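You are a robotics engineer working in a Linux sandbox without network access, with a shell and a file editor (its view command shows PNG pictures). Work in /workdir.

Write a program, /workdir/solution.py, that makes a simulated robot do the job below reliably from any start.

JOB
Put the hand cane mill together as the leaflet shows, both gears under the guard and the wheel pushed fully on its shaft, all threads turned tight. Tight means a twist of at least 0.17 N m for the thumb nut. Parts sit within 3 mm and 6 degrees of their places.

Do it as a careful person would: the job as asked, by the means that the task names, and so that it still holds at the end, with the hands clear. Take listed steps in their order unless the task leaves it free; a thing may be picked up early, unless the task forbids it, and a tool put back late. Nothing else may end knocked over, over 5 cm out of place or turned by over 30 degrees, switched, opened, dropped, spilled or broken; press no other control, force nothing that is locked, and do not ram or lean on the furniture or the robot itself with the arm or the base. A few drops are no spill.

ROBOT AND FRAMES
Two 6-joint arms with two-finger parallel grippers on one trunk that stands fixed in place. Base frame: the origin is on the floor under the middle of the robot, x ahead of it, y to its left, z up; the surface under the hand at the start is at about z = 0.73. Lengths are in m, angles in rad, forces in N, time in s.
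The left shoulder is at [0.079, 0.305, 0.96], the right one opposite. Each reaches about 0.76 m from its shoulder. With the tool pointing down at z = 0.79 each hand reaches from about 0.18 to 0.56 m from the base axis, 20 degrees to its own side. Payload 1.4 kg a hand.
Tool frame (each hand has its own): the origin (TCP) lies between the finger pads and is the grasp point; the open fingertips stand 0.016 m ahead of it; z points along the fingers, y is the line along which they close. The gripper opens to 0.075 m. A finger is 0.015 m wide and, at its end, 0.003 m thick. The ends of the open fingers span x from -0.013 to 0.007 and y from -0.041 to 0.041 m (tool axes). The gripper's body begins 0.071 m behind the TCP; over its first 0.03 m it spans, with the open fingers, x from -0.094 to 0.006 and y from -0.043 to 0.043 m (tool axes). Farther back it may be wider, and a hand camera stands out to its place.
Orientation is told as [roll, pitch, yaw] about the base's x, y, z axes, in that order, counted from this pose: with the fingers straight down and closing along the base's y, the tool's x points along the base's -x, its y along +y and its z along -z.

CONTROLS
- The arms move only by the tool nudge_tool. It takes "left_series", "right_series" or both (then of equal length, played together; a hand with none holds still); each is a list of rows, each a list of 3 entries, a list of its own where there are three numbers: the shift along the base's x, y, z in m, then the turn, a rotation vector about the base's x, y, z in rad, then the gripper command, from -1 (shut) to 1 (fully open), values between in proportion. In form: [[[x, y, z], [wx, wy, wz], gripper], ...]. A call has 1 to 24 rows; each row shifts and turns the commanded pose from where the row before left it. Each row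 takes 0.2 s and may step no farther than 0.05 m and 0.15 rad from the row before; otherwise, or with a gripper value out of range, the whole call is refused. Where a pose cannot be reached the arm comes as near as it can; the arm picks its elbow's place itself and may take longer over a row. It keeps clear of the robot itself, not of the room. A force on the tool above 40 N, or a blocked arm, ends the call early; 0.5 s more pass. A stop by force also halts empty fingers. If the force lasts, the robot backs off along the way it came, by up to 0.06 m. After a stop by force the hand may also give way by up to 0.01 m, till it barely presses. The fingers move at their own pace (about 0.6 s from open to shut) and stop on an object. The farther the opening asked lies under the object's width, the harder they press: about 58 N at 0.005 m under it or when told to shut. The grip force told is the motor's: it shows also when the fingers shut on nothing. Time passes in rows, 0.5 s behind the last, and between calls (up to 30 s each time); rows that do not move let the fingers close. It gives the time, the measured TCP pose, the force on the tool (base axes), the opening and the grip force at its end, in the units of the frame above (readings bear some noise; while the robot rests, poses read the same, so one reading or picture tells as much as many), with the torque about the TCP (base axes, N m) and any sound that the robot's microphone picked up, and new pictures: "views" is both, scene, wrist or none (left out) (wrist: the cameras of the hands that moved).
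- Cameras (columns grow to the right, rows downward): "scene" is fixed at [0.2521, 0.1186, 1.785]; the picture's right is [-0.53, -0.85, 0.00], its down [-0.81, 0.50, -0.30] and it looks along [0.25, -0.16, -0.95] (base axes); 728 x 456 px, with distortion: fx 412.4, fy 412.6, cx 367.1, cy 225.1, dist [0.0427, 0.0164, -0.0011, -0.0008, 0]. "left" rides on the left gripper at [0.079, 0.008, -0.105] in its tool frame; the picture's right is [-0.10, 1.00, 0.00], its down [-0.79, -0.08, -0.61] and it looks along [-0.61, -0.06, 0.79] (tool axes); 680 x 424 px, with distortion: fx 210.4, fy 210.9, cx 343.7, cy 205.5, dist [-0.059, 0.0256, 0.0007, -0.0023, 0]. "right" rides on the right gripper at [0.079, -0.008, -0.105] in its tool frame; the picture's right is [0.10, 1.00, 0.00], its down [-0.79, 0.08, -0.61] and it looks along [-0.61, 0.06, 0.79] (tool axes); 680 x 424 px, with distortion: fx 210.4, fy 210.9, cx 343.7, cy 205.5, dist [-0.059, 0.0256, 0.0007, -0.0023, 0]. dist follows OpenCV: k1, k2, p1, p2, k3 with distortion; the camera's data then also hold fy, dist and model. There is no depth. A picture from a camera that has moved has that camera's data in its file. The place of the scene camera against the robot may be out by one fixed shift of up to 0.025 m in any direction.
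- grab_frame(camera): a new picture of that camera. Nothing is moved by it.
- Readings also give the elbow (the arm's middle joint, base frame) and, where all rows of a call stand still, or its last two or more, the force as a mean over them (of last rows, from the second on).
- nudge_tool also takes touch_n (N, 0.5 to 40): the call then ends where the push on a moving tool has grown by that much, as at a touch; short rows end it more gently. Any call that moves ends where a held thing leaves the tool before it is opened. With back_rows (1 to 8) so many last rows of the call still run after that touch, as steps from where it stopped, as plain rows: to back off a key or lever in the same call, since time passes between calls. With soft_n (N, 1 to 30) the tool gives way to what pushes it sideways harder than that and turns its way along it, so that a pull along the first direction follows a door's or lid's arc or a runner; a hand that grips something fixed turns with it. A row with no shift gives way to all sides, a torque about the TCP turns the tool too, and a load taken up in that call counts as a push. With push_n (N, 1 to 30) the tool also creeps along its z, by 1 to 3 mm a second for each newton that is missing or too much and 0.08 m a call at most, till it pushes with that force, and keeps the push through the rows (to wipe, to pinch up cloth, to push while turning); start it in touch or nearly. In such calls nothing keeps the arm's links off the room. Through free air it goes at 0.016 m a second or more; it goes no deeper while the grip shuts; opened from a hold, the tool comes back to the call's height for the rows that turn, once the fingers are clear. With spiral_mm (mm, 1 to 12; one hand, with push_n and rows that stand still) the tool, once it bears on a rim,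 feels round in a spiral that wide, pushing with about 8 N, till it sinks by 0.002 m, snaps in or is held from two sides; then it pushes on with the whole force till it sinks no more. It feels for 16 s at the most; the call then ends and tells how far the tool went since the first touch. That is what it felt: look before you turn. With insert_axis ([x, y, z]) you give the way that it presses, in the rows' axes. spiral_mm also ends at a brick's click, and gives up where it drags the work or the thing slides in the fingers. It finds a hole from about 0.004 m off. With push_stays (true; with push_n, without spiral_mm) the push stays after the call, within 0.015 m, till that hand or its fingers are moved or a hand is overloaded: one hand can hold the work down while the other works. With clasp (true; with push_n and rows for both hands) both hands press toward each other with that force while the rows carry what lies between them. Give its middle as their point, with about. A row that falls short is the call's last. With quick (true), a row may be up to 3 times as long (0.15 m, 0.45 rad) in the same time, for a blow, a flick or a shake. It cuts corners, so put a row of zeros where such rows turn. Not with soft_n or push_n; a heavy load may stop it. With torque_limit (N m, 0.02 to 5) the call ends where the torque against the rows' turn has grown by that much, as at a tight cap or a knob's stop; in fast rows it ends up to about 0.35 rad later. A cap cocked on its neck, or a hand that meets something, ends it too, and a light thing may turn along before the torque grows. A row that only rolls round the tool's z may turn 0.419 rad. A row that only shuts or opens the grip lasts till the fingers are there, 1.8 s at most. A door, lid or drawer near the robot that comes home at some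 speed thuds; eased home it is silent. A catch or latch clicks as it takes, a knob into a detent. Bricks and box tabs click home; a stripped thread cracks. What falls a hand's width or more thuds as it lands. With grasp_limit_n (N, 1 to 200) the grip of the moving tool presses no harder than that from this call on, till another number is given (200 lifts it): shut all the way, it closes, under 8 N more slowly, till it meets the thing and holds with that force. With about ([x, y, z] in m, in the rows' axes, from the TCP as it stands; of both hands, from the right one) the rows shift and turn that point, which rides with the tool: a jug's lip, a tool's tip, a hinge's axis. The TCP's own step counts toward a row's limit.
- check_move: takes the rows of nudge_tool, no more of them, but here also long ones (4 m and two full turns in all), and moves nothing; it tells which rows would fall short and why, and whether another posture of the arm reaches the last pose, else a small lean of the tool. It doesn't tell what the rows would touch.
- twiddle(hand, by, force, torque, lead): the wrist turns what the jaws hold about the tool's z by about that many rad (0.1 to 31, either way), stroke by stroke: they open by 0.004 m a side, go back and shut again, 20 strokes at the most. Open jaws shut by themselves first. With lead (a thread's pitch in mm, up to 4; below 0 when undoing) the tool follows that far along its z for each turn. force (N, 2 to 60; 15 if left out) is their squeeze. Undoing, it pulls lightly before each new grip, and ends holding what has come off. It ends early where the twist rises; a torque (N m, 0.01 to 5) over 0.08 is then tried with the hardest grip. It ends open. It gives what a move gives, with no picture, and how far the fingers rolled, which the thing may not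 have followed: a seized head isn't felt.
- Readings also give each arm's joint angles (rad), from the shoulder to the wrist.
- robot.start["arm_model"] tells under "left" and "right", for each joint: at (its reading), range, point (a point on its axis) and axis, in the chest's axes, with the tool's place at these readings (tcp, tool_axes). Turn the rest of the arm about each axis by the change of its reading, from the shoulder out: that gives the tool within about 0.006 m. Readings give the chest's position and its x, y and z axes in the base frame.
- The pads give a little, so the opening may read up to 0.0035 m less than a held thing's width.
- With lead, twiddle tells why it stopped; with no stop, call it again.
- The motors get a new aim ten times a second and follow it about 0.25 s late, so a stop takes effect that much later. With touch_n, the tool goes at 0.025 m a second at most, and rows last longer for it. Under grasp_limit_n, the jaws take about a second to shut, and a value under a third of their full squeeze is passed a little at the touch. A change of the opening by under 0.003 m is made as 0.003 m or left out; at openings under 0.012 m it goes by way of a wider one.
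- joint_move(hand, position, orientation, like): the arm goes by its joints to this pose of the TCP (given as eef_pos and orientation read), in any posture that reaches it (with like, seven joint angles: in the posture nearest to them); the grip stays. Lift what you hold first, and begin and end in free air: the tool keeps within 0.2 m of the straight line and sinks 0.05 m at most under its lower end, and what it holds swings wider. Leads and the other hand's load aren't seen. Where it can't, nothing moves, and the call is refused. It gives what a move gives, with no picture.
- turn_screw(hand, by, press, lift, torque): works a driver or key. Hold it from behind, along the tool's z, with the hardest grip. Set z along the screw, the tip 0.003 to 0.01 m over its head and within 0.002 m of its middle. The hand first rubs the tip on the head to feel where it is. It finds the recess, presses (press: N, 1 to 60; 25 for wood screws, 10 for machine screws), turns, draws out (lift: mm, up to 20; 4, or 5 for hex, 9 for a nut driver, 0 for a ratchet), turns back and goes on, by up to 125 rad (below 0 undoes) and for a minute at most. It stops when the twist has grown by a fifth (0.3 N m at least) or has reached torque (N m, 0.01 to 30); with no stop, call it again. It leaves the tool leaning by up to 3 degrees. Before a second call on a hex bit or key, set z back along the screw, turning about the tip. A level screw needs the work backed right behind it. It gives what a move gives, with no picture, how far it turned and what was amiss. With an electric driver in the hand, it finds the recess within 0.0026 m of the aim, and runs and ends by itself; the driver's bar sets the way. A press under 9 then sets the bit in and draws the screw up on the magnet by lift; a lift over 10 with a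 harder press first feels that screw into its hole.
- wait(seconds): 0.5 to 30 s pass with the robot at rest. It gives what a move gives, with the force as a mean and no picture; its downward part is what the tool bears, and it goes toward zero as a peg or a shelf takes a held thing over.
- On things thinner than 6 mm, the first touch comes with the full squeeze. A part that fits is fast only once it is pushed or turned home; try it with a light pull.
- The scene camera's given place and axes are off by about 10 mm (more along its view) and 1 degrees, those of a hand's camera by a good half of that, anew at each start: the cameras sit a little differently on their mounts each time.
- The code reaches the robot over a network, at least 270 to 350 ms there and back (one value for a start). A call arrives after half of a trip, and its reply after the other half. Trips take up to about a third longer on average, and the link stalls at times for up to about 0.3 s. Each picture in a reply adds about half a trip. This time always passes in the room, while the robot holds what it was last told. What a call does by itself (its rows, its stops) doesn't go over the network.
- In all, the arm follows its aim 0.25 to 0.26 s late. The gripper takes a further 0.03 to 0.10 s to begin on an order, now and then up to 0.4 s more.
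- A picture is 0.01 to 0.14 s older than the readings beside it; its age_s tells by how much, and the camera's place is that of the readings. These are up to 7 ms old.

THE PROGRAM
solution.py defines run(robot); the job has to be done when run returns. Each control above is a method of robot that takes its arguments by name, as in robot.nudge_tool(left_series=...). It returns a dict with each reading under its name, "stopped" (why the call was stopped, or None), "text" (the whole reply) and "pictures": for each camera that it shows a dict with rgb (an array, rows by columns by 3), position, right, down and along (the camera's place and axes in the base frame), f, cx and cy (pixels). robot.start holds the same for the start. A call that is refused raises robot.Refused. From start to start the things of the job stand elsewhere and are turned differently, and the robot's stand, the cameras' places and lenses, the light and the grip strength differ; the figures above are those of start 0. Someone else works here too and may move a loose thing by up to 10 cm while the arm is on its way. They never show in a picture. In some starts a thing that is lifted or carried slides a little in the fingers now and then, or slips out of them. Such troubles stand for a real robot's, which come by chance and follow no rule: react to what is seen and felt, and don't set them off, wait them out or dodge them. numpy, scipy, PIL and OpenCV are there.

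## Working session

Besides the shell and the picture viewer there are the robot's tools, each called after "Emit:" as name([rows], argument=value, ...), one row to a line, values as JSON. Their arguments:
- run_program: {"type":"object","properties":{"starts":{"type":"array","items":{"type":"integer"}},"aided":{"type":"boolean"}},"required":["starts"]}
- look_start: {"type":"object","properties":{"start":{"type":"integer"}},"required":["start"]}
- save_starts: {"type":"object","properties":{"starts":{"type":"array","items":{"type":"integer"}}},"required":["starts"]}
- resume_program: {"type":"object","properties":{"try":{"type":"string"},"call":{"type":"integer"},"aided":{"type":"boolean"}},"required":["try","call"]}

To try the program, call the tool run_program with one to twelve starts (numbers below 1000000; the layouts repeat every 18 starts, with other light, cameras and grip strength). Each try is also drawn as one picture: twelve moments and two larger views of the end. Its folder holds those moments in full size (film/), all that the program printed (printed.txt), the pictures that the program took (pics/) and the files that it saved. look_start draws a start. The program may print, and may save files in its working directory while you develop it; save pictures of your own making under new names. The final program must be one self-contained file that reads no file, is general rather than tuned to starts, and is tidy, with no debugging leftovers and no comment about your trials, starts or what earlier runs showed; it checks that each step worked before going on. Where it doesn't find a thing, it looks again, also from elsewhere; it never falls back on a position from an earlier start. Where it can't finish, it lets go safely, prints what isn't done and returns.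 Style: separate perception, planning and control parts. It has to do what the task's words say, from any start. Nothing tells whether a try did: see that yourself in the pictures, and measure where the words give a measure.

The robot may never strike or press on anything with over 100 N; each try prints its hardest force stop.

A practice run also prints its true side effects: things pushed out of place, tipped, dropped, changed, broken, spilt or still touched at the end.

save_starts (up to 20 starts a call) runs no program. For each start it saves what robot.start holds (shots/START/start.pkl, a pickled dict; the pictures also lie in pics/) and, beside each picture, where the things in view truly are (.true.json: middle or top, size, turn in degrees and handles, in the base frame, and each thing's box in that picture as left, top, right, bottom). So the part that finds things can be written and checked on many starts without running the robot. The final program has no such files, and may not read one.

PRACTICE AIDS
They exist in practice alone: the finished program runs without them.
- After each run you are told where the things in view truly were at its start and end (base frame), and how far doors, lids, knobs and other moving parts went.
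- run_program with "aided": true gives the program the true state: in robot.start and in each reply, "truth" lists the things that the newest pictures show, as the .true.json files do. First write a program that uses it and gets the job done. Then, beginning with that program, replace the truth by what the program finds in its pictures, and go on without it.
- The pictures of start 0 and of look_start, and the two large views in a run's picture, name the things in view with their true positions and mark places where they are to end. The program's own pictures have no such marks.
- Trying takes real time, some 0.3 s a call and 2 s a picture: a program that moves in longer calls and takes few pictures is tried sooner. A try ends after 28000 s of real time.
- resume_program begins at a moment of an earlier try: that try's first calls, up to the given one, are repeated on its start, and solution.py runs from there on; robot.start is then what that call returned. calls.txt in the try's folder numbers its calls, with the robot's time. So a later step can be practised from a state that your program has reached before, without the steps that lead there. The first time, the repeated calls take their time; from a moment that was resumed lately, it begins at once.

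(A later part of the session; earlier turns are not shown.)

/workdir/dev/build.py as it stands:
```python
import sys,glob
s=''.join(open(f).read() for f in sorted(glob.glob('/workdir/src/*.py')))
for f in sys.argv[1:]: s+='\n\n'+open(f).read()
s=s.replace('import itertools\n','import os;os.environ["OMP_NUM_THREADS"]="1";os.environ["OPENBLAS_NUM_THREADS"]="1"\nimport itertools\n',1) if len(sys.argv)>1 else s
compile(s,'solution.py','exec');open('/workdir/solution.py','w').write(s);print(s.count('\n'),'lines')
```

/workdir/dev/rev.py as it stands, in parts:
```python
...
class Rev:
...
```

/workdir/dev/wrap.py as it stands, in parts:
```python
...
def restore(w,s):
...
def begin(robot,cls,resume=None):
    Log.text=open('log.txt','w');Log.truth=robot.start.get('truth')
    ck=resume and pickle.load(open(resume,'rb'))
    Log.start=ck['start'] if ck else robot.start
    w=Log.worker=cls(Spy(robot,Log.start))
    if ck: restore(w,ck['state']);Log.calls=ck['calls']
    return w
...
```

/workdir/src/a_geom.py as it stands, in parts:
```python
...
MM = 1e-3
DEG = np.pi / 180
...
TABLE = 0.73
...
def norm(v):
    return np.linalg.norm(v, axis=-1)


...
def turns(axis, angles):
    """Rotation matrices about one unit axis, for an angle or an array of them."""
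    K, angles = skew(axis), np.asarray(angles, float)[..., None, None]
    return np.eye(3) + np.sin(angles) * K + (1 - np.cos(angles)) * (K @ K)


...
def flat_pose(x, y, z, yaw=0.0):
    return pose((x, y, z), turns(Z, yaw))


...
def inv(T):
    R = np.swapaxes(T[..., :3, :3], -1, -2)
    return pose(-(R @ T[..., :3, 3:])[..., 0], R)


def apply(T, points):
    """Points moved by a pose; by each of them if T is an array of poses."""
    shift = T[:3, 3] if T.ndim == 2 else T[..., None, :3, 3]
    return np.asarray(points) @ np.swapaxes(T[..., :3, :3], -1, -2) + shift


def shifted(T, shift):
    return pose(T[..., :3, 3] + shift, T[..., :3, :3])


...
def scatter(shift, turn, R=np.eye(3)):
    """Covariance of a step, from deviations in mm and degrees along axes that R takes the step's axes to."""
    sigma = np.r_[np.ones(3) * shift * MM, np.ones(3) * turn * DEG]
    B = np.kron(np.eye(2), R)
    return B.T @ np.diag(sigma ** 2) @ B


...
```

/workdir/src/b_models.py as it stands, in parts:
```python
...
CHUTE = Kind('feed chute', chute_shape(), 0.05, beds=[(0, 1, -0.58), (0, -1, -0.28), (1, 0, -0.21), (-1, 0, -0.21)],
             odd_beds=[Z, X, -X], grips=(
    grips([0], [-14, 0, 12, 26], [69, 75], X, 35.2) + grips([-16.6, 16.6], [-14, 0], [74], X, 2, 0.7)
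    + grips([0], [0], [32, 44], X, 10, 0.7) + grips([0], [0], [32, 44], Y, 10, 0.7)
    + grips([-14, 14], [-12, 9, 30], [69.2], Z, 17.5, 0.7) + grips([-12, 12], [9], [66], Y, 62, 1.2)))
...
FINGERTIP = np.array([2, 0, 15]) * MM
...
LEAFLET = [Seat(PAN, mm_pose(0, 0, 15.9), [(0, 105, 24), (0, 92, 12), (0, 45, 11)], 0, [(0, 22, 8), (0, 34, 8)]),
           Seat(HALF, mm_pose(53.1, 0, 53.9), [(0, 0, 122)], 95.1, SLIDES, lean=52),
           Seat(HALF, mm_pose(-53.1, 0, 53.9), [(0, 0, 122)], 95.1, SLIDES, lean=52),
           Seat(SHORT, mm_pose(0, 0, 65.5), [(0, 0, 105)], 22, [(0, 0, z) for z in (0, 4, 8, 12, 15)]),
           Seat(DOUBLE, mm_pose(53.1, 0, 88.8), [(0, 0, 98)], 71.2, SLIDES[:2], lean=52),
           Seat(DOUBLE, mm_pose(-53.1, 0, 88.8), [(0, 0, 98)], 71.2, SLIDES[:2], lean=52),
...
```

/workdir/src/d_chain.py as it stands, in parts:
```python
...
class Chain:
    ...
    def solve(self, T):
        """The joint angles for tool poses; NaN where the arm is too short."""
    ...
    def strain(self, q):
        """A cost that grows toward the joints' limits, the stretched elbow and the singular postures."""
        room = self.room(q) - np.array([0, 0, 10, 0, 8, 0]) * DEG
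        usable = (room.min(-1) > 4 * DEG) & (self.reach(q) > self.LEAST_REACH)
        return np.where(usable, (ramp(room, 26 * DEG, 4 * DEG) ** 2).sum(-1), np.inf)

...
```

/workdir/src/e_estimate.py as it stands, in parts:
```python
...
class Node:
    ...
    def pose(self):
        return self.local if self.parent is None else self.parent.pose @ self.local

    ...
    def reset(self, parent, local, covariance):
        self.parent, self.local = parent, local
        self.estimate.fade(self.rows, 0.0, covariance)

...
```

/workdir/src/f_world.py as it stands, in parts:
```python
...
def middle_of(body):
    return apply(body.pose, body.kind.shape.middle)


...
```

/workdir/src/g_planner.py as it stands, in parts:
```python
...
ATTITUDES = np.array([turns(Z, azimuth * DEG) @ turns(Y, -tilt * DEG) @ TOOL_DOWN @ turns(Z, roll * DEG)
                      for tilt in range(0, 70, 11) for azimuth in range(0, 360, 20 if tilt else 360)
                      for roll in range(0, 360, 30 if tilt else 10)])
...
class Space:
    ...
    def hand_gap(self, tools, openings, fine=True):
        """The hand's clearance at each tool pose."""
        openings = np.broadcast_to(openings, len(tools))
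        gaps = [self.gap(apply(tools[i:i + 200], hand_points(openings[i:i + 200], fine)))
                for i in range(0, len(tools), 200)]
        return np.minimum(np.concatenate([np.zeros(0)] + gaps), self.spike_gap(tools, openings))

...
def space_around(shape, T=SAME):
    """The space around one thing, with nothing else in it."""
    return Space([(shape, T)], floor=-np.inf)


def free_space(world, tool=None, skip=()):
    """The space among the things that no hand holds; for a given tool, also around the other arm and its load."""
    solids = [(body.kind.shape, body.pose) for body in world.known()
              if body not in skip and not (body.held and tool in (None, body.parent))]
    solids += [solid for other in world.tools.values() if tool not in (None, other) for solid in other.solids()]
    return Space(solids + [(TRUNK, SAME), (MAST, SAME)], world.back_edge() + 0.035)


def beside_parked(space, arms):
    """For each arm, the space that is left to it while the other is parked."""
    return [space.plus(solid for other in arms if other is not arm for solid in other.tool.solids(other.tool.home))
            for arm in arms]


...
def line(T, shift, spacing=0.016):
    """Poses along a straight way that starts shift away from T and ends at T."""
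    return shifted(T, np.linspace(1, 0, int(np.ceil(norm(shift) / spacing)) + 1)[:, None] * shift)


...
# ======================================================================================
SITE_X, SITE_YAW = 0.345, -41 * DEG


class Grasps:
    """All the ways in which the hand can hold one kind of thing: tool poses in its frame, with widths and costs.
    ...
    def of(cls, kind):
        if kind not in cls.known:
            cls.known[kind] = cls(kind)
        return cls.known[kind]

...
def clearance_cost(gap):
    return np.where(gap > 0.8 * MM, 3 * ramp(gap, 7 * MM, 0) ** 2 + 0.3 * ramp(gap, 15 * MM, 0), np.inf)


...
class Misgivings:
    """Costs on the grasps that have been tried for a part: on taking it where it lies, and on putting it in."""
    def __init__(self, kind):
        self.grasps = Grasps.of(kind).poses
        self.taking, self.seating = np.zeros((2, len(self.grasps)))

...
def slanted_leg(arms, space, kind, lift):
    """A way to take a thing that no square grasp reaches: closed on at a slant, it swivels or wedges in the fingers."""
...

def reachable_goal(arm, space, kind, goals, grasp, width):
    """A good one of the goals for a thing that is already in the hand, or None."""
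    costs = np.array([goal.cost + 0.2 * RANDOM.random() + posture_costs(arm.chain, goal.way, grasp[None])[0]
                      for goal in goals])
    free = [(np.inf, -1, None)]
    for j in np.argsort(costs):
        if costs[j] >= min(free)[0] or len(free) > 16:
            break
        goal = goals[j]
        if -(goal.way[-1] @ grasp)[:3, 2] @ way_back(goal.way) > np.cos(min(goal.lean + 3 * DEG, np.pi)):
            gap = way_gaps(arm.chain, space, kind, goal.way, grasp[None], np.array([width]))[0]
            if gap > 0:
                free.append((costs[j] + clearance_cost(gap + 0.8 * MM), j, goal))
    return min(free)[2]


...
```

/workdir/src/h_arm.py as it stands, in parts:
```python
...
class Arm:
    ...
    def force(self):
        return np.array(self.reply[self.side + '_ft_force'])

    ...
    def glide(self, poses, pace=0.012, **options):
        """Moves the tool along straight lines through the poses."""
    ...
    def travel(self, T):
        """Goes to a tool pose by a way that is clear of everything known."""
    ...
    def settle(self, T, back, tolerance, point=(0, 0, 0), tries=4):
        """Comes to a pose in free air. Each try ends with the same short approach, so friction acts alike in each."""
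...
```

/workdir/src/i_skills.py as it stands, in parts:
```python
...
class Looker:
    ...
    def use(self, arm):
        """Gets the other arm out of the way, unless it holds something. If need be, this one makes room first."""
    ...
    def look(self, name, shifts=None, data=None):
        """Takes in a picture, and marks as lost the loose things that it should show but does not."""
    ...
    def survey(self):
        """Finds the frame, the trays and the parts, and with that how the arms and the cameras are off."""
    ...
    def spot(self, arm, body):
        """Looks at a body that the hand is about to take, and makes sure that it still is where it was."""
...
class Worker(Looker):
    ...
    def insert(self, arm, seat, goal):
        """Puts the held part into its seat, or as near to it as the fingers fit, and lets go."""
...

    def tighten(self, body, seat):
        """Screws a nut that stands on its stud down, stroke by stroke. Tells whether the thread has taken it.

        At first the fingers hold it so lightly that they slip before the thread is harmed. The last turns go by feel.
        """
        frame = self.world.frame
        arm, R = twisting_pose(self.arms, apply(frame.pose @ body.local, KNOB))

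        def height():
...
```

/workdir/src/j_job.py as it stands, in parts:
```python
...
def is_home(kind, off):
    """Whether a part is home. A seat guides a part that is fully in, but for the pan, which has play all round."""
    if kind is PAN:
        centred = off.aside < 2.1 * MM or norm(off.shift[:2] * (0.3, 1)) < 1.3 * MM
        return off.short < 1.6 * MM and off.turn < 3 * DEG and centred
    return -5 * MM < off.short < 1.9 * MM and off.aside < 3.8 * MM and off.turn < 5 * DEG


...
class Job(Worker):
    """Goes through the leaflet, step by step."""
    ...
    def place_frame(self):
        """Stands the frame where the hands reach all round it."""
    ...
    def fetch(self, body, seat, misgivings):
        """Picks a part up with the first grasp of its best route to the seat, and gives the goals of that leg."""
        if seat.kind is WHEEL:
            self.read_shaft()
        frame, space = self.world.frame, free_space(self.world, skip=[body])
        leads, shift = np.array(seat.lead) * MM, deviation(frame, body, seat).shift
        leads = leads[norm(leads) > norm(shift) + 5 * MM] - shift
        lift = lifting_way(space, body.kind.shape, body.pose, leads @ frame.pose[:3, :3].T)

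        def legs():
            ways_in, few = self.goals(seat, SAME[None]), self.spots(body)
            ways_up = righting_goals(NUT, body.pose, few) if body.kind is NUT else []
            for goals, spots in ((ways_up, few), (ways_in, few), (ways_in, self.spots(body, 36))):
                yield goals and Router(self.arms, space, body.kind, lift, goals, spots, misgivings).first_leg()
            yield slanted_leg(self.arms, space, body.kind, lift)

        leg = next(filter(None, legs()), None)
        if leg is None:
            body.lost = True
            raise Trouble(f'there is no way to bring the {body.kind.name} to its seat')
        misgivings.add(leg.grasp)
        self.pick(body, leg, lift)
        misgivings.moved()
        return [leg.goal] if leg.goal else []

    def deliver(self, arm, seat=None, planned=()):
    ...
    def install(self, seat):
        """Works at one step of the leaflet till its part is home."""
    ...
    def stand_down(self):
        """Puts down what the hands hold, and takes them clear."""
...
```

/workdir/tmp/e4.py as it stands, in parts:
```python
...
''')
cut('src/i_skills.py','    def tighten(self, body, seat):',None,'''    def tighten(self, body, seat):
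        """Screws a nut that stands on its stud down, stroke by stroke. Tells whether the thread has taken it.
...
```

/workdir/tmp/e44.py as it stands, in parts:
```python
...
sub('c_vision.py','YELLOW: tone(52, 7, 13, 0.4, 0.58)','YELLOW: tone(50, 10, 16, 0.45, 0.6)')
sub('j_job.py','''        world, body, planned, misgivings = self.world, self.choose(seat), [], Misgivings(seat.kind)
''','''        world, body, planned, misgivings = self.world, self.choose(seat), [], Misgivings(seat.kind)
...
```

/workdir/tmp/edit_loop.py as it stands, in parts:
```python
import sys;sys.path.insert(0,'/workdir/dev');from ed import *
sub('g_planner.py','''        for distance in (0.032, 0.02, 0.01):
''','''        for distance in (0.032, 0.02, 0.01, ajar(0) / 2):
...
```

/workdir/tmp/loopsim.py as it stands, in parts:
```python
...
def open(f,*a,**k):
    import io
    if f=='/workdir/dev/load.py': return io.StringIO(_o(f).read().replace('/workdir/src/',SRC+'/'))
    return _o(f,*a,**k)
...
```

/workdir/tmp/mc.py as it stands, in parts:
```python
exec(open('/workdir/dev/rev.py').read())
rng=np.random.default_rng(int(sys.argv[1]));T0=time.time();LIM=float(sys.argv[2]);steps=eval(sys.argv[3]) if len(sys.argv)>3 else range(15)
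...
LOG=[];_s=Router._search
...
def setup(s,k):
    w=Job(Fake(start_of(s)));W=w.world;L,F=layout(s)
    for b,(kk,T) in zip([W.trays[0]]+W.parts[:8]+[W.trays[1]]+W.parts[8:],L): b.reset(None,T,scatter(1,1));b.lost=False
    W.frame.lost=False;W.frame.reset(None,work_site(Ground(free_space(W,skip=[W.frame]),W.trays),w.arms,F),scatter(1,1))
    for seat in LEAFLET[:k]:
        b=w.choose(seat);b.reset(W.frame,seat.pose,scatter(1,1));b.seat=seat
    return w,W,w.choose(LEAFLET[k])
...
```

```bash
cd /workdir; cat > tmp/e46.py <<'E'
import sys;sys.path.insert(0,'/workdir/dev');from ed import *
sub('g_planner.py','''def reachable_goal(arm, space, kind, goals, grasp, width):''','''def dragging_pose(arms, space, shape, T):
    """The arm, its hand's pose with the fingertips on top of a thing at T, and a free shift toward the robot."""
    skin, middle = apply(T, shape.skin(3)), apply(T, shape.middle)
    shifts = turns(Z, np.array([0, 25, -25, 50, -50]) * DEG) @ (-0.05 * X)
    free = space.gap(skin + shifts[:, None] + 2 * MM * Z) > MM
    top, shift = skin[skin[:, 2] > skin[:, 2].max() - 3 * MM], shifts[free.argmax()]
    tools = pose(top[norm((top - middle)[:, :2]).argmin()] - ATTITUDES @ FINGERTIP, ATTITUDES)
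    thing, lifts, options = space_around(shape, T), np.arange(0, 6, 0.5)[:, None] * MM * Z, [(np.inf, None, None)]
    for arm, room in zip(arms, beside_parked(space, arms)) if free.any() else ():
        ends = shifted(tools[None], np.array([0.02 * Z, -DRAG_DEPTH * Z, shift - DRAG_DEPTH * Z])[:, None])
        costs = arm.chain.strain(arm.chain.solve(ends)).max(0) + 3 * (1 + ATTITUDES[:, 2, 2])
        for k in np.flatnonzero(costs < np.inf):
            clear = thing.hand_gap(shifted(tools[k], lifts), 0.0, False) > 0
            gap = room.hand_gap(line(ends[1, k], shift), 0.0, False).min() if clear.any() else 0
            options.append((costs[k] + clearance_cost(gap), arm, shifted(tools[k], lifts[clear.argmax()])))
    return *min(options, key=lambda option: option[0])[1:], shift


def reachable_goal(arm, space, kind, goals, grasp, width):''')
sub('g_planner.py','SITE_X, SITE_YAW = 0.345, -41 * DEG\n','SITE_X, SITE_YAW = 0.345, -41 * DEG\nDRAG_DEPTH = 9 * MM\n')
sub('g_planner.py','''        self.grasps = Grasps.of(kind).poses
        self.taking,''','''        self.grasps, self.drags = Grasps.of(kind).poses, 0
        self.taking,''')
sub('i_skills.py','''    def tighten(self, body, seat):''','''    def drag_nearer(self, body):
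        """Draws a part toward the robot with the fingertips pressed on its top. Tells whether a hand could try."""
        arm, T, shift = dragging_pose(self.arms, free_space(self.world, skip=[body]), body.kind.shape, body.pose)
        if arm is None:
            return False
        touch = inv(body.pose) @ T
        self.use(arm)
        arm.open(0, squeeze=14)
        arm.travel(shifted(T, 0.02 * Z))
        for height in (0.02, 0.008):
            self.spot(arm, body)
            arm.settle(shifted(body.pose @ touch, height * Z), Z, 1.5 * MM)
        T, body.lost = shifted(body.pose @ touch, -DRAG_DEPTH * Z), True
        arm.glide([T], pace=0.004)
        arm.glide([shifted(T, shift)], pace=0.004)
        arm.glide([shifted(T, shift + 0.045 * Z)])
        return True

    def tighten(self, body, seat):''')
sub('j_job.py','''            yield slanted_leg(self.arms, space, body.kind, lift)

        leg = next(filter(None, legs()), None)
        if leg is None:
''','''
        leg = next(filter(None, legs()), None)
        if leg is None and middle_of(body)[0] > 0.62 and misgivings.drags < 3:
            misgivings.drags += 1
            if self.drag_nearer(body):
                return []
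        leg = leg or slanted_leg(self.arms, space, body.kind, lift)
        if leg is None:
''')
sub('j_job.py','centred = off.aside < 2.1 * MM or norm(off.shift[:2] * (0.3, 1)) < 1.3 * MM','centred = off.aside < 2.0 * MM or norm(off.shift[:2] * (0.3, 1)) < 1.15 * MM')
E
python tmp/e46.py; cat > tmp/ch3.py <<'E'
import sys;sys.argv=['x','0','0']
exec(open('/workdir/tmp/mc.py').read().split("if __name__")[0])
k=12;seat=LEAFLET[k]
w,W,b=setup(15,k);sp=free_space(W,skip=[b]);print(FINGERTIP)
def route(b):
    got=[];w.pick=lambda b,leg,lift:got.append(leg);LOG.clear();m=Misgivings(CHUTE);m.drags=9
    try: w.fetch(b,seat,m);return got[0].width,got[0].slanted,[(a,round(float(c),1)) for a,c in LOG]
    except Trouble as e: b.lost=False;return e
for (x,y,az,bi) in ((.718,.157,32,2),(.718,.157,32,3),(.759,.133,-19,3),(.735,.14,-19,3)):
    P=flat_pose(0,0,TABLE,0)@CHUTE.beds[bi];d=P[:3,2];P=flat_pose(0,0,0,az*DEG-np.arctan2(d[1],d[0]))@P
    P=shifted(P,np.r_[(np.array([x,y])-apply(P,CHUTE.shape.middle)[:2]),0]);b.reset(None,P,scatter(1,1));t=time.time()
    arm,T,shift=dragging_pose(w.arms,sp,CHUTE.shape,P);print(x,y,az,bi,arm and (arm.side,apply(inv(P)@T,FINGERTIP)*1e3,apply(T,FINGERTIP)*1e3,T[:3,2],T[:3,1],arm.chain.strain(arm.chain.solve(T))),shift,round(time.time()-t,1))
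    if arm:
        for s in (.5,1): b.reset(None,shifted(P,s*shift),scatter(1,1));print('   ',s,route(b))
E
python tmp/ch3.py; cat > dev/chuteonly.py <<'E'
def run(robot):
    w=begin(robot,Job,None)
    d=Job.drag_nearer
    def drag(self,body):
        a=middle_of(body);r=d(self,body);print('drag from',a.round(3),r,[(x.side,x.force.round(1)) for x in self.arms]);return r
    Job.drag_nearer=drag
    f=Job.pick
    def pick(self,body,leg,lift):
        print('pick',body.kind.name,middle_of(body).round(3),round(leg.width,4),leg.slanted);return f(self,body,leg,lift)
    Job.pick=pick
    try: w.survey();w.place_frame();w.install(LEAFLET[12]);w.stand_down();w.look('scene')
    except Exception as e: say(traceback.format_exc());print('failed',repr(e))
    finally: end()
E
```

```text
[0.   0.   0.01]
0.718 0.157 32 2 ('left', array([-18.58,   9.  ,  64.82]), array([736.22, 168.39, 766.3 ]), array([ 0.69,  0.  , -0.72]), array([-0.72, -0.  , -0.69]), array(0.12)) [-0.05  0.    0.  ] 0.3
    0.5 (np.float64(0.0175), False, [('', inf), ('LRL', 11.4)])
    1 (np.float64(0.0175), False, [('', inf), ('LRL', 10.8)])
0.718 0.157 32 3 ('left', array([18.58,  9.  , 64.82]), array([736.22, 168.39, 766.3 ]), array([ 0.69,  0.  , -0.72]), array([-0.72, -0.  , -0.69]), array(0.12)) [-0.05  0.    0.  ] 0.1
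    0.5 (np.float64(0.0175), False, [('', inf), ('LL', 8.2)])
    1 (np.float64(0.0175), False, [('', inf), ('LL', 8.0)])
0.759 0.133 -19 3 ('left', array([18.09,  9.  , 64.71]), array([779.32, 126.  , 765.8 ]), array([ 0.91,  0.  , -0.41]), array([-0.41, -0.  , -0.91]), array(0.18)) [-0.05  0.    0.  ] 0.0
    0.5 (np.float64(0.040842174398425676), True, [('', inf), ('', inf)])
    1 (np.float64(0.062), False, [('', inf), ('LRL', 13.3)])
0.735 0.14 -19 3 ('left', array([18.09,  9.  , 64.71]), array([755.32, 133.  , 765.8 ]), array([ 0.77, -0.28, -0.57]), array([ 0.54, -0.2 ,  0.82]), array(0.07)) [-0.05  0.    0.  ] 0.1
    0.5 (np.float64(0.062), False, [('', inf), ('LRL', 13.3)])
    1 (np.float64(0.062), False, [('', inf), ('LRL', 12.0)])
```

```bash
cd /workdir; python dev/build.py dev/wrap.py dev/chuteonly.py
```

```text
3307 lines
```

Emit:
run_program(starts=[177,141,123], aided=true)

```text
start 177: the program ran to its end; ended at 473 s after 233 calls; force stops 0; side effects: none; picture: runs/046_start177/film.png
truly, at the start (base frame, m): cane mill frame middle [0.516, 0.085, 0.809], turned -148.0 degrees; juice pan middle [0.685, 0.455, 0.746], turned -90.0 degrees; half bearing middle [0.491, 0.283, 0.748], turned 149.0 degrees; double bearing middle [0.492, 0.356, 0.759], turned -90.0 degrees; half bearing middle [0.492, 0.421, 0.748], turned -90.0 degrees; half bearing middle [0.467, -0.167, 0.748], turned -83.0 degrees; double bearing middle [0.475, -0.232, 0.759], turned -83.0 degrees; half bearing middle [0.483, -0.296, 0.748], turned -83.0 degrees; short roller middle [0.571, 0.437, 0.767], turned 180.0 degrees; long roller middle [0.557, -0.249, 0.767], turned -173.0 degrees; gear guard middle [0.7, 0.319, 0.808], turned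 -90.0 degrees; mill top plate middle [0.681, -0.326, 0.747], turned 7.0 degrees; hand wheel middle [0.668, -0.184, 0.765], turned 67.0 degrees; feed chute middle [0.718, 0.157, 0.743], turned 32.0 degrees; thumb nut middle [0.492, 0.486, 0.749], turned -90.0 degrees; thumb nut middle [0.491, -0.361, 0.749], turned -83.0 degrees
truly, at the end (base frame, m): cane mill frame middle [0.345, 0.094, 0.809], turned -40.0 degrees; juice pan middle [0.685, 0.455, 0.746], turned -90.0 degrees; half bearing middle [0.491, 0.283, 0.748], turned 149.0 degrees; double bearing middle [0.492, 0.356, 0.759], turned -90.0 degrees; half bearing middle [0.492, 0.421, 0.748], turned -90.0 degrees; half bearing middle [0.467, -0.167, 0.748], turned -83.0 degrees; double bearing middle [0.475, -0.232, 0.759], turned -83.0 degrees; half bearing middle [0.483, -0.296, 0.748], turned -83.0 degrees; short roller middle [0.571, 0.437, 0.767], turned 180.0 degrees; long roller middle [0.557, -0.249, 0.767], turned -173.0 degrees; gear guard middle [0.7, 0.319, 0.808], turned -90.0 degrees; mill top plate middle [0.681, -0.326, 0.747], turned 7.0 degrees; hand wheel middle [0.668, -0.184, 0.765], turned 67.0 degrees; feed chute middle [0.306, 0.047, 0.785], turned -41.0 degrees; thumb nut middle [0.492, 0.486, 0.749], turned -90.0 degrees; thumb nut middle [0.491, -0.361, 0.749], turned -83.0 degrees
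drag from [0.7 0.2 0.7] False [('left', array([-0.5,  0.3, -1.7])), ('right', array([2.8, 3.3, 0.2]))]
pick feed chute [0.7 0.2 0.7] 0.0345 True
pick feed chute [ 0.3 -0.2  0.7] 0.062 False
pick feed chute [ 0.2 -0.3  0.7] 0.002 False

start 141: the program ran to its end; ended at 484 s after 240 calls; force stops 0; side effects: none; picture: runs/046_start141/film.png
truly, at the start (base frame, m): cane mill frame middle [0.516, 0.085, 0.809], turned -148.0 degrees; juice pan middle [0.685, 0.455, 0.746], turned -90.0 degrees; half bearing middle [0.491, 0.283, 0.748], turned 149.0 degrees; double bearing middle [0.492, 0.356, 0.759], turned -90.0 degrees; half bearing middle [0.492, 0.421, 0.748], turned -90.0 degrees; half bearing middle [0.467, -0.167, 0.748], turned -83.0 degrees; double bearing middle [0.475, -0.232, 0.759], turned -83.0 degrees; half bearing middle [0.483, -0.296, 0.748], turned -83.0 degrees; short roller middle [0.571, 0.437, 0.767], turned 180.0 degrees; long roller middle [0.557, -0.249, 0.767], turned -173.0 degrees; gear guard middle [0.7, 0.319, 0.808], turned -90.0 degrees; mill top plate middle [0.681, -0.326, 0.747], turned 7.0 degrees; hand wheel middle [0.668, -0.184, 0.765], turned 67.0 degrees; feed chute middle [0.718, 0.157, 0.743], turned 32.0 degrees; thumb nut middle [0.492, 0.486, 0.749], turned -90.0 degrees; thumb nut middle [0.491, -0.361, 0.749], turned -83.0 degrees
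truly, at the end (base frame, m): cane mill frame middle [0.349, 0.092, 0.809], turned -41.0 degrees; juice pan middle [0.685, 0.455, 0.746], turned -90.0 degrees; half bearing middle [0.491, 0.283, 0.748], turned 149.0 degrees; double bearing middle [0.492, 0.356, 0.759], turned -90.0 degrees; half bearing middle [0.492, 0.421, 0.748], turned -90.0 degrees; half bearing middle [0.467, -0.167, 0.748], turned -83.0 degrees; double bearing middle [0.475, -0.232, 0.759], turned -83.0 degrees; half bearing middle [0.483, -0.296, 0.748], turned -83.0 degrees; short roller middle [0.571, 0.437, 0.767], turned 180.0 degrees; long roller middle [0.557, -0.249, 0.767], turned -173.0 degrees; gear guard middle [0.7, 0.319, 0.808], turned -90.0 degrees; mill top plate middle [0.681, -0.326, 0.747], turned 7.0 degrees; hand wheel middle [0.668, -0.184, 0.765], turned 67.0 degrees; feed chute middle [0.308, 0.046, 0.785], turned -41.0 degrees; thumb nut middle [0.492, 0.486, 0.749], turned -90.0 degrees; thumb nut middle [0.491, -0.361, 0.749], turned -83.0 degrees
drag from [0.7 0.2 0.7] False [('left', array([-0.3, -0.1, -0.8])), ('right', array([ 0.5, -0.5, -1. ]))]
pick feed chute [0.7 0.2 0.7] 0.0399 True
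pick feed chute [ 0.4 -0.2  0.7] 0.002 False

start 123: the program ran to its end; ended at 463 s after 236 calls; force stops 0; side effects: none; picture: runs/046_start123/film.png
truly, at the start (base frame, m): cane mill frame middle [0.516, 0.085, 0.809], turned -148.0 degrees; juice pan middle [0.685, 0.455, 0.746], turned -90.0 degrees; half bearing middle [0.491, 0.283, 0.748], turned 149.0 degrees; double bearing middle [0.492, 0.356, 0.759], turned -90.0 degrees; half bearing middle [0.492, 0.421, 0.748], turned -90.0 degrees; half bearing middle [0.467, -0.167, 0.748], turned -83.0 degrees; double bearing middle [0.475, -0.232, 0.759], turned -83.0 degrees; half bearing middle [0.483, -0.296, 0.748], turned -83.0 degrees; short roller middle [0.571, 0.437, 0.767], turned 180.0 degrees; long roller middle [0.557, -0.249, 0.767], turned -173.0 degrees; gear guard middle [0.7, 0.319, 0.808], turned -90.0 degrees; mill top plate middle [0.681, -0.326, 0.747], turned 7.0 degrees; hand wheel middle [0.668, -0.184, 0.765], turned 67.0 degrees; feed chute middle [0.718, 0.157, 0.743], turned 32.0 degrees; thumb nut middle [0.492, 0.486, 0.749], turned -90.0 degrees; thumb nut middle [0.491, -0.361, 0.749], turned -83.0 degrees
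truly, at the end (base frame, m): cane mill frame middle [0.345, 0.09, 0.809], turned -41.0 degrees; juice pan middle [0.685, 0.455, 0.746], turned -90.0 degrees; half bearing middle [0.491, 0.283, 0.748], turned 149.0 degrees; double bearing middle [0.492, 0.356, 0.759], turned -90.0 degrees; half bearing middle [0.492, 0.421, 0.748], turned -90.0 degrees; half bearing middle [0.467, -0.167, 0.748], turned -83.0 degrees; double bearing middle [0.475, -0.232, 0.759], turned -83.0 degrees; half bearing middle [0.483, -0.296, 0.748], turned -83.0 degrees; short roller middle [0.571, 0.437, 0.767], turned 180.0 degrees; long roller middle [0.557, -0.249, 0.767], turned -173.0 degrees; gear guard middle [0.7, 0.319, 0.808], turned -90.0 degrees; mill top plate middle [0.681, -0.326, 0.747], turned 7.0 degrees; hand wheel middle [0.668, -0.184, 0.765], turned 67.0 degrees; feed chute middle [0.306, 0.044, 0.785], turned -41.0 degrees; thumb nut middle [0.492, 0.486, 0.749], turned -90.0 degrees; thumb nut middle [0.491, -0.361, 0.749], turned -83.0 degrees
drag from [0.7 0.2 0.7] False [('left', array([ 1.4, -0.9,  0.3])), ('right', array([ 0.1, -0.9, -0.9]))]
pick feed chute [0.7 0.2 0.7] 0.0383 True
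pick feed chute [ 0.3 -0.2  0.7] 0.062 False
pick feed chute [ 0.2 -0.3  0.7] 0.002 False
```

```bash
cd /workdir; cat dev/rev.py | head -40; ls runs/046_start177; cat > tmp/e47.py <<'E'
import sys;sys.path.insert(0,'/workdir/dev');from ed import *
sub('g_planner.py','''    free = space.gap(skin + shifts[:, None] + 2 * MM * Z) > MM
''','''    free = space.gap(skin + shifts[:, None]) > min(space.gap(skin[None])[0], 0) - MM
''')
E
grep -n "def checkpoint" -A10 dev/wrap.py; grep -n "pickle.dump\|LOG" dev/wrap.py | head
```

```text
"""Review helpers: rebuild the worker's state at a logged look."""
exec(open('/workdir/dev/load.py').read())
_w=open('/workdir/dev/wrap.py').read()
exec(_w[_w.index('def state(w)'):_w.index('def checkpoint')])
from PIL import Image
class Fake:
    def __init__(s,start): s.start=start
class Rev:
    def __init__(s,run):
        s.dir=sorted(glob.glob(f'/workdir/runs/{run}*'))[0];s.L=pickle.load(open(s.dir+'/log.pkl','rb'));s.w=Job(Fake(s.L['start']));s.W=s.w.world
        s.looks=[r for r in s.L['rows'] if r['kind']=='look'];s.moves=[r for r in s.L['rows'] if r['kind']!='look']
        s.files={}
        if run[:3]<'020':
            for r in s.looks: r['state']['old']=1
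        for f in glob.glob(s.dir+'/pics/*.json'):
            if 'true' not in f: s.files[tuple(np.round(json.load(open(f))['position'],4))+(round(json.load(open(f)).get('age_s',0),3),)]=f[:-4]+'png'
    def at(s,call,name=None):
        r=s.row=[r for r in s.looks if r['call']<=call and name in (None,r['name'])][-1];restore(s.w,r['state']);m=r['meta']
        f=s.files[tuple(np.round(m['position'],4))+(round(m.get('age_s',0),3),)];s.file=f
        s.pic=Picture(dict(m,rgb=np.array(Image.open(f).convert('RGB'))));s.name=r['name']
        return s.W.view(r['name'],s.pic)
    def show(s,call,body=None,size=(170,120),z=4,only=True,raw=False):
        v=s.at(call)
        if body is None: return draw(v,1.5)
        b=s.W.bodies[body] if isinstance(body,int) else body
        u=v.picture.project(apply(inv(v.camera)@b.pose,b.kind.shape.middle) if isinstance(b,Body) else apply(inv(v.camera),b));u=np.array([679,423])-u if v.picture.width==680 else u
        x0=int(np.clip(u[0]-size[0]/2,0,v.picture.width-size[0]));y0=int(np.clip(u[1]-size[1]/2,0,v.picture.height-size[1]))
        return draw(v._replace(solids=[]) if raw else v,z,(x0,y0,x0+size[0],y0+size[1]))
    def rel(s,call):
        """Parts near the frame: estimate and truth of the middle in the frame's axes."""
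        s.at(call);T=s.row['truth'];F=s.W.frame;f=[t for t in T if t['name']=='cane mill frame'][0];TF=flat_pose(*f['centre'][:2],TABLE,f['yaw']*DEG)
        for i,b in enumerate(s.W.bodies[3:],3):
            e=apply(inv(F.pose)@b.pose,b.kind.shape.middle)
            c=[t for t in T if KINDS.get(t['name']) is b.kind]
            if c and norm(e[:2])<.15:
                t=min(c,key=lambda t:norm(t['centre']-apply(b.pose,b.kind.shape.middle)));L=inv(F.pose)@b.pose
                print(s.row['call'],b.kind.name,i,'est',e*1e3,'z',L[:3,2],'yaw %.1f'%(heading(L)/DEG),'| true',apply(inv(TF),t['centre'])*1e3,'yaw',t['yaw']-f['yaw'],'tilt',t['tilt'])
calls.txt
film
film.png
log.pkl
log.txt
pics
printed.txt
solution.py
42:def checkpoint(w,tag):
43-    say('TRUTH',truth_rel(w))
44-    pickle.dump(dict(state=state(w),calls=Log.calls,start=Log.start),open(f'ck_{tag}.pkl','wb'));say('CHECKPOINT',tag,'call',Log.calls,'t',int(time.time()-Log.t0),'cpu',int(time.process_time()))
45-def nm(a):
46-    if isinstance(a,Body): return a.kind.name.replace(' ','_')+str(Log.worker.world.bodies.index(a))
47-    if isinstance(a,Arm): return a.side
48-    if isinstance(a,Leg): return f'{a.arm.side} w{a.width*1e3:.0f} g{a.grasp[:3,3]*1e3} z{(a.grasp[:3,2]*100).round().astype(int)} '+('slanted' if a.slanted else 'seat' if a.goal.rest is not None else f'to {a.goal.way[-1][:3,3]*1e3}')
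49-    if isinstance(a,Seat): return a.kind.name
50-    if isinstance(a,Fit): return f'fit {a.score:.2f}/{a.count}'
51-    if isinstance(a,np.ndarray): return str(a*1e3) if a.size<7 else ''
52-    return f'{a:.4g}' if isinstance(a,float) else str(a) if isinstance(a,(str,int)) else ''
44:    pickle.dump(dict(state=state(w),calls=Log.calls,start=Log.start),open(f'ck_{tag}.pkl','wb'));say('CHECKPOINT',tag,'call',Log.calls,'t',int(time.time()-Log.t0),'cpu',int(time.process_time()))
113:    pickle.dump(dict(rows=Log.rows,start={k:v for k,v in Log.start.items()}),open('log.pkl','wb'));say('END t',int(time.time()-Log.t0),'cpu',int(time.process_time()))
```

```bash
cd /workdir; grep -n "fetch\|pick\|locate\|close_on" runs/046_start177/log.txt | grep -v MOVED | head -14; cat > tmp/ch4.py <<'E'
exec(open('/workdir/dev/rev.py').read())
import re
for run in ('046_start177','046_start141','046_start123'):
    r=Rev(run);b=next(x for x in r.W.parts if x.kind is CHUTE)
    last=None
    for row in r.looks:
        restore(r.w,row['state'])
        if b.held: break
        if not b.lost: last=row
    restore(r.w,last['state']);sp=free_space(r.W,skip=[b]);skin=apply(b.pose,CHUTE.shape.skin(3))
    shifts=turns(Z,np.array([0,25,-25,50,-50])*DEG)@(-0.05*X)
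    arm,T,shift=dragging_pose(r.w.arms,sp,CHUTE.shape,b.pose)
    print(run,last['call'],middle_of(b)*1e3,'low',(skin[:,2].min()-TABLE)*1e3,'gaps',sp.gap(skin+shifts[:,None])*1e3,arm and (arm.side,apply(inv(b.pose)@T,FINGERTIP)*1e3,T[:3,2],T[:3,1]),shift)
E
python tmp/ch4.py; python tmp/e47.py; python tmp/ch4.py
```

```text
30:14   locate half_bearing3
47:18   locate feed_chute10
80:29    close_on frame0 right w18 g[ 57.6 -24.3 116. ] z[-74   0 -67] to [350.1  89.7 730. ]
92:41    close_on frame0 left w16 g[-53.1  21.3 117.2] z[  0  50 -87] to [350.1  89.7 730. ]
142:72    close_on frame0 right w16 g[ 53.1 -25.5 117.9] z[  0  21 -98] to [345.  90. 730.]
152:81    close_on frame0 left w16 g[-53.1  25.5 117.9] z[  0 -21 -98] to [345.  90. 730.]
201:109   fetch feed_chute10 feed chute 
206:109    pick feed_chute10 left w35 g[-18.1  33.6  66.7] z[ 68 -60  42] slanted 
208:110     close_on feed_chute10 left w35 g[-18.1  33.6  66.7] z[ 68 -60  42] slanted
253:145   locate feed_chute10
272:152   fetch feed_chute10 feed chute 
275:152    pick feed_chute10 right w62 g[-16.9   9.   69.5] z[ 81   0 -59] to [ 238.7 -297.6  734.9] 
276:152     close_on feed_chute10 right w62 g[-16.9   9.   69.5] z[ 81   0 -59] to [ 238.7 -297.6  734.9]
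312:178   fetch feed_chute10 feed chute 
046_start177 161 [ 343.99 -229.92  743.26] low -0.6338094872846423 gaps [-0.63 -0.63 -0.63 -0.63 -0.63] ('right', array([-18.57,   8.97,  71.06]), array([ 0.,  0., -1.]), array([0., 1., 0.])) [-0.05  0.    0.  ]
046_start141 188 [ 365.88 -215.22  743.07] low -3.2803097310440954 gaps [-3.28 -3.28 -3.28 -3.28 -3.28] None [-0.05  0.    0.  ]
046_start123 156 [ 341.4  -238.77  742.32] low -1.2371756540759948 gaps [-1.24 -1.24 -1.24 -1.24 -1.24] None [-0.05  0.    0.  ]
046_start177 161 [ 343.99 -229.92  743.26] low -0.6338094872846423 gaps [-0.63 -0.63 -0.63 -0.63 -0.63] ('right', array([-18.57,   8.97,  71.06]), array([ 0.,  0., -1.]), array([0., 1., 0.])) [-0.05  0.    0.  ]
046_start141 188 [ 365.88 -215.22  743.07] low -3.2803097310440954 gaps [-3.28 -3.28 -3.28 -3.28 -3.28] ('right', array([-16.35, -22.  ,  72.26]), array([ 0.,  0., -1.]), array([0., 1., 0.])) [-0.05  0.    0.  ]
046_start123 156 [ 341.4  -238.77  742.32] low -1.2371756540759948 gaps [-1.24 -1.24 -1.24 -1.24 -1.24] ('right', array([-18.58,   9.01,  68.18]), array([ 0.,  0., -1.]), array([0., 1., 0.])) [-0.05  0.    0.  ]
```

```bash
cd /workdir; sed -i 's/if b.held: break/if row["call"]>109: break/' tmp/ch4.py; python tmp/ch4.py; sed -n 196,208p runs/046_start177/log.txt | grep -v MOVED | cut -c1-200
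```

```text
046_start177 109 [720.55 155.94 741.86] low -1.8342880093507041 gaps [-1.83 -1.83 -1.83 -1.83 -1.83] ('left', array([-18.57,   8.99,  68.19]), array([ 0.82,  0.  , -0.57]), array([-0.57, -0.  , -0.82])) [-0.05  0.    0.  ]
046_start141 109 [720.41 156.64 741.38] low -2.1099262139483432 gaps [-2.11 -2.11 -2.11 -2.11 -2.11] ('left', array([-18.58,   8.99,  68.18]), array([ 0.82,  0.  , -0.57]), array([-0.57, -0.  , -0.82])) [-0.05  0.    0.  ]
046_start123 108 [720.64 155.83 741.69] low -1.7680183204324962 gaps [-1.77 -1.77 -1.77 -1.77 -1.77] ('left', array([-18.58,   9.  ,  64.83]), array([ 0.82,  0.  , -0.57]), array([-0.57, -0.  , -0.82])) [-0.05  0.    0.  ]
109   get_free
109  install feed chute
109   get_free
109   clear_way feed_chute10 
109    = False
109   fetch feed_chute10 feed chute 
109    route  inf
109    route  inf
109    drag_nearer feed_chute10
109     = False
109    pick feed_chute10 left w35 g[-18.1  33.6  66.7] z[ 68 -60  42] slanted 
110      > r 24 p [ 274.9 -429.6  963.7] lag [-2.1 -0.3  0.7] [ 0.2  0.2 -0.3] F [ 2.4 -0.9  1.2] w 36.9 tz 0.02
110     close_on feed_chute10 left w35 g[-18.1  33.6  66.7] z[ 68 -60  42] slanted
```

```bash
cd /workdir; python - <<'E'
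import sys;sys.path.insert(0,'/workdir/dev');from ed import *
sub('g_planner.py','''    free = space.gap(skin + shifts[:, None]) > min(space.gap(skin[None])[0], 0) - MM
''','''    free = space.gap(skin - min(space.gap(skin[None])[0], 0) * Z + shifts[:, None]) > -MM
''')
E
python tmp/ch4.py | cut -c1-220; sed -i "s/a.round(3)/(a*1e3).round()/; s/middle_of(body).round(3)/(middle_of(body)*1e3).round()/" dev/chuteonly.py; python dev/build.py dev/wrap.py dev/chuteonly.py
```

```text
046_start177 109 [720.55 155.94 741.86] low -1.8342880093507041 gaps [-1.83 -1.83 -1.83 -1.83 -1.83] ('left', array([-18.57,   8.99,  68.19]), array([ 0.82,  0.  , -0.57]), array([-0.57, -0.  , -0.82])) [-0.05  0.    0. 
046_start141 109 [720.41 156.64 741.38] low -2.1099262139483432 gaps [-2.11 -2.11 -2.11 -2.11 -2.11] ('left', array([-18.58,   8.99,  68.18]), array([ 0.82,  0.  , -0.57]), array([-0.57, -0.  , -0.82])) [-0.05  0.    0. 
046_start123 108 [720.64 155.83 741.69] low -1.7680183204324962 gaps [-1.77 -1.77 -1.77 -1.77 -1.77] ('left', array([-18.58,   9.  ,  64.83]), array([ 0.82,  0.  , -0.57]), array([-0.57, -0.  , -0.82])) [-0.05  0.    0. 
3307 lines
```

Emit:
run_program(starts=[177,141,15], aided=true)

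```text
start 177: the program ran to its end; ended at 601 s after 288 calls; force stops 0; side effects: none; picture: runs/047_start177/film.png
truly, at the start (base frame, m): cane mill frame middle [0.516, 0.085, 0.809], turned -148.0 degrees; juice pan middle [0.685, 0.455, 0.746], turned -90.0 degrees; half bearing middle [0.491, 0.283, 0.748], turned 149.0 degrees; double bearing middle [0.492, 0.356, 0.759], turned -90.0 degrees; half bearing middle [0.492, 0.421, 0.748], turned -90.0 degrees; half bearing middle [0.467, -0.167, 0.748], turned -83.0 degrees; double bearing middle [0.475, -0.232, 0.759], turned -83.0 degrees; half bearing middle [0.483, -0.296, 0.748], turned -83.0 degrees; short roller middle [0.571, 0.437, 0.767], turned 180.0 degrees; long roller middle [0.557, -0.249, 0.767], turned -173.0 degrees; gear guard middle [0.7, 0.319, 0.808], turned -90.0 degrees; mill top plate middle [0.681, -0.326, 0.747], turned 7.0 degrees; hand wheel middle [0.668, -0.184, 0.765], turned 67.0 degrees; feed chute middle [0.718, 0.157, 0.743], turned 32.0 degrees; thumb nut middle [0.492, 0.486, 0.749], turned -90.0 degrees; thumb nut middle [0.491, -0.361, 0.749], turned -83.0 degrees
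truly, at the end (base frame, m): cane mill frame middle [0.345, 0.091, 0.809], turned -41.0 degrees; juice pan middle [0.685, 0.455, 0.746], turned -90.0 degrees; half bearing middle [0.491, 0.283, 0.748], turned 149.0 degrees; double bearing middle [0.492, 0.356, 0.759], turned -90.0 degrees; half bearing middle [0.492, 0.421, 0.748], turned -90.0 degrees; half bearing middle [0.467, -0.167, 0.748], turned -83.0 degrees; double bearing middle [0.475, -0.232, 0.759], turned -83.0 degrees; half bearing middle [0.483, -0.296, 0.748], turned -83.0 degrees; short roller middle [0.571, 0.437, 0.767], turned 180.0 degrees; long roller middle [0.557, -0.249, 0.767], turned -173.0 degrees; gear guard middle [0.7, 0.319, 0.808], turned -90.0 degrees; mill top plate middle [0.681, -0.326, 0.747], turned 7.0 degrees; hand wheel middle [0.668, -0.184, 0.765], turned 67.0 degrees; feed chute middle [0.305, 0.045, 0.785], turned -41.0 degrees; thumb nut middle [0.492, 0.486, 0.749], turned -90.0 degrees; thumb nut middle [0.491, -0.361, 0.749], turned -83.0 degrees
drag from [721. 155. 742.] True [('left', array([-1. , -0.4, -1.6])), ('right', array([ 0.8, -0.8, -0.2]))]
drag from [719. 155. 742.] True [('left', array([ 1.8, -0.1, -1.4])), ('right', array([ 0.8, -0.8, -0.2]))]
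drag from [718. 155. 741.] True [('left', array([-0.5,  0. , -0.7])), ('right', array([ 0.8, -0.8, -0.2]))]
pick feed chute [717. 156. 742.] 0.0257 True
pick feed chute [ 341. -239.  740.] 0.062 False
pick feed chute [ 250. -272.  743.] 0.002 False

start 141: the program ran to its end; ended at 637 s after 309 calls; force stops 0; side effects: none; picture: runs/047_start141/film.png
truly, at the start (base frame, m): cane mill frame middle [0.516, 0.085, 0.809], turned -148.0 degrees; juice pan middle [0.685, 0.455, 0.746], turned -90.0 degrees; half bearing middle [0.491, 0.283, 0.748], turned 149.0 degrees; double bearing middle [0.492, 0.356, 0.759], turned -90.0 degrees; half bearing middle [0.492, 0.421, 0.748], turned -90.0 degrees; half bearing middle [0.467, -0.167, 0.748], turned -83.0 degrees; double bearing middle [0.475, -0.232, 0.759], turned -83.0 degrees; half bearing middle [0.483, -0.296, 0.748], turned -83.0 degrees; short roller middle [0.571, 0.437, 0.767], turned 180.0 degrees; long roller middle [0.557, -0.249, 0.767], turned -173.0 degrees; gear guard middle [0.7, 0.319, 0.808], turned -90.0 degrees; mill top plate middle [0.681, -0.326, 0.747], turned 7.0 degrees; hand wheel middle [0.668, -0.184, 0.765], turned 67.0 degrees; feed chute middle [0.718, 0.157, 0.743], turned 32.0 degrees; thumb nut middle [0.492, 0.486, 0.749], turned -90.0 degrees; thumb nut middle [0.491, -0.361, 0.749], turned -83.0 degrees
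truly, at the end (base frame, m): cane mill frame middle [0.347, 0.09, 0.809], turned -41.0 degrees; juice pan middle [0.685, 0.455, 0.746], turned -90.0 degrees; half bearing middle [0.491, 0.283, 0.748], turned 149.0 degrees; double bearing middle [0.492, 0.356, 0.759], turned -90.0 degrees; half bearing middle [0.492, 0.421, 0.748], turned -90.0 degrees; half bearing middle [0.467, -0.167, 0.748], turned -83.0 degrees; double bearing middle [0.475, -0.232, 0.759], turned -83.0 degrees; half bearing middle [0.483, -0.296, 0.748], turned -83.0 degrees; short roller middle [0.571, 0.437, 0.767], turned 180.0 degrees; long roller middle [0.557, -0.249, 0.767], turned -173.0 degrees; gear guard middle [0.7, 0.319, 0.808], turned -90.0 degrees; mill top plate middle [0.681, -0.326, 0.747], turned 7.0 degrees; hand wheel middle [0.668, -0.184, 0.765], turned 67.0 degrees; feed chute middle [0.307, 0.043, 0.785], turned -41.0 degrees; thumb nut middle [0.492, 0.486, 0.749], turned -90.0 degrees; thumb nut middle [0.491, -0.361, 0.749], turned -83.0 degrees
drag from [721. 156. 741.] True [('left', array([ 0.8, -0.6, -1.3])), ('right', array([ 1.9, -1.4,  1. ]))]
drag from [719. 155. 741.] True [('left', array([ 2.7, -0.1, -1.2])), ('right', array([ 1.9, -1.4,  1. ]))]
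drag from [718. 155. 741.] True [('left', array([-0.2,  0.4, -1.1])), ('right', array([ 1.9, -1.4,  1. ]))]
pick feed chute [715. 156. 742.] 0.0368 True
pick feed chute [358. 394. 743.] 0.0352 False
pick feed chute [345. 287. 745.] 0.002 False

start 15: the program ran to its end; ended at 691 s after 337 calls; force stops 0; side effects: none; picture: runs/047_start15/film.png
truly, at the start (base frame, m): cane mill frame middle [0.516, 0.085, 0.809], turned -148.0 degrees; juice pan middle [0.685, 0.455, 0.746], turned -90.0 degrees; half bearing middle [0.491, 0.283, 0.748], turned 149.0 degrees; double bearing middle [0.492, 0.356, 0.759], turned -90.0 degrees; half bearing middle [0.492, 0.421, 0.748], turned -90.0 degrees; half bearing middle [0.467, -0.167, 0.748], turned -83.0 degrees; double bearing middle [0.475, -0.232, 0.759], turned -83.0 degrees; half bearing middle [0.483, -0.296, 0.748], turned -83.0 degrees; short roller middle [0.571, 0.437, 0.767], turned 180.0 degrees; long roller middle [0.557, -0.249, 0.767], turned -173.0 degrees; gear guard middle [0.7, 0.319, 0.808], turned -90.0 degrees; mill top plate middle [0.681, -0.326, 0.747], turned 7.0 degrees; hand wheel middle [0.668, -0.184, 0.765], turned 67.0 degrees; feed chute middle [0.718, 0.157, 0.743], turned 32.0 degrees; thumb nut middle [0.492, 0.486, 0.749], turned -90.0 degrees; thumb nut middle [0.491, -0.361, 0.749], turned -83.0 degrees
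truly, at the end (base frame, m): cane mill frame middle [0.346, 0.09, 0.809], turned -41.0 degrees; juice pan middle [0.685, 0.455, 0.746], turned -90.0 degrees; half bearing middle [0.491, 0.283, 0.748], turned 149.0 degrees; double bearing middle [0.492, 0.356, 0.759], turned -90.0 degrees; half bearing middle [0.492, 0.421, 0.748], turned -90.0 degrees; half bearing middle [0.467, -0.167, 0.748], turned -83.0 degrees; double bearing middle [0.475, -0.232, 0.759], turned -83.0 degrees; half bearing middle [0.483, -0.296, 0.748], turned -83.0 degrees; short roller middle [0.571, 0.437, 0.767], turned 180.0 degrees; long roller middle [0.557, -0.249, 0.767], turned -173.0 degrees; gear guard middle [0.7, 0.319, 0.808], turned -90.0 degrees; mill top plate middle [0.681, -0.326, 0.747], turned 7.0 degrees; hand wheel middle [0.668, -0.184, 0.765], turned 67.0 degrees; feed chute middle [0.306, 0.044, 0.785], turned -41.0 degrees; thumb nut middle [0.492, 0.486, 0.749], turned -90.0 degrees; thumb nut middle [0.491, -0.361, 0.749], turned -83.0 degrees
drag from [721. 156. 742.] True [('left', array([-1.8,  0.3, -0.4])), ('right', array([ 2.6, -1.3,  0.8]))]
drag from [720. 154. 742.] True [('left', array([ 2.8,  0. , -1.3])), ('right', array([ 2.6, -1.3,  0.8]))]
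drag from [719. 153. 742.] True [('left', array([ 1.9, -0.2, -1.8])), ('right', array([ 2.6, -1.3,  0.8]))]
pick feed chute [717. 154. 742.] 0.0327 True
pick feed chute [ 353. -135.  741.] 0.062 False
pick feed chute [ 250. -272.  744.] 0.002 False
```

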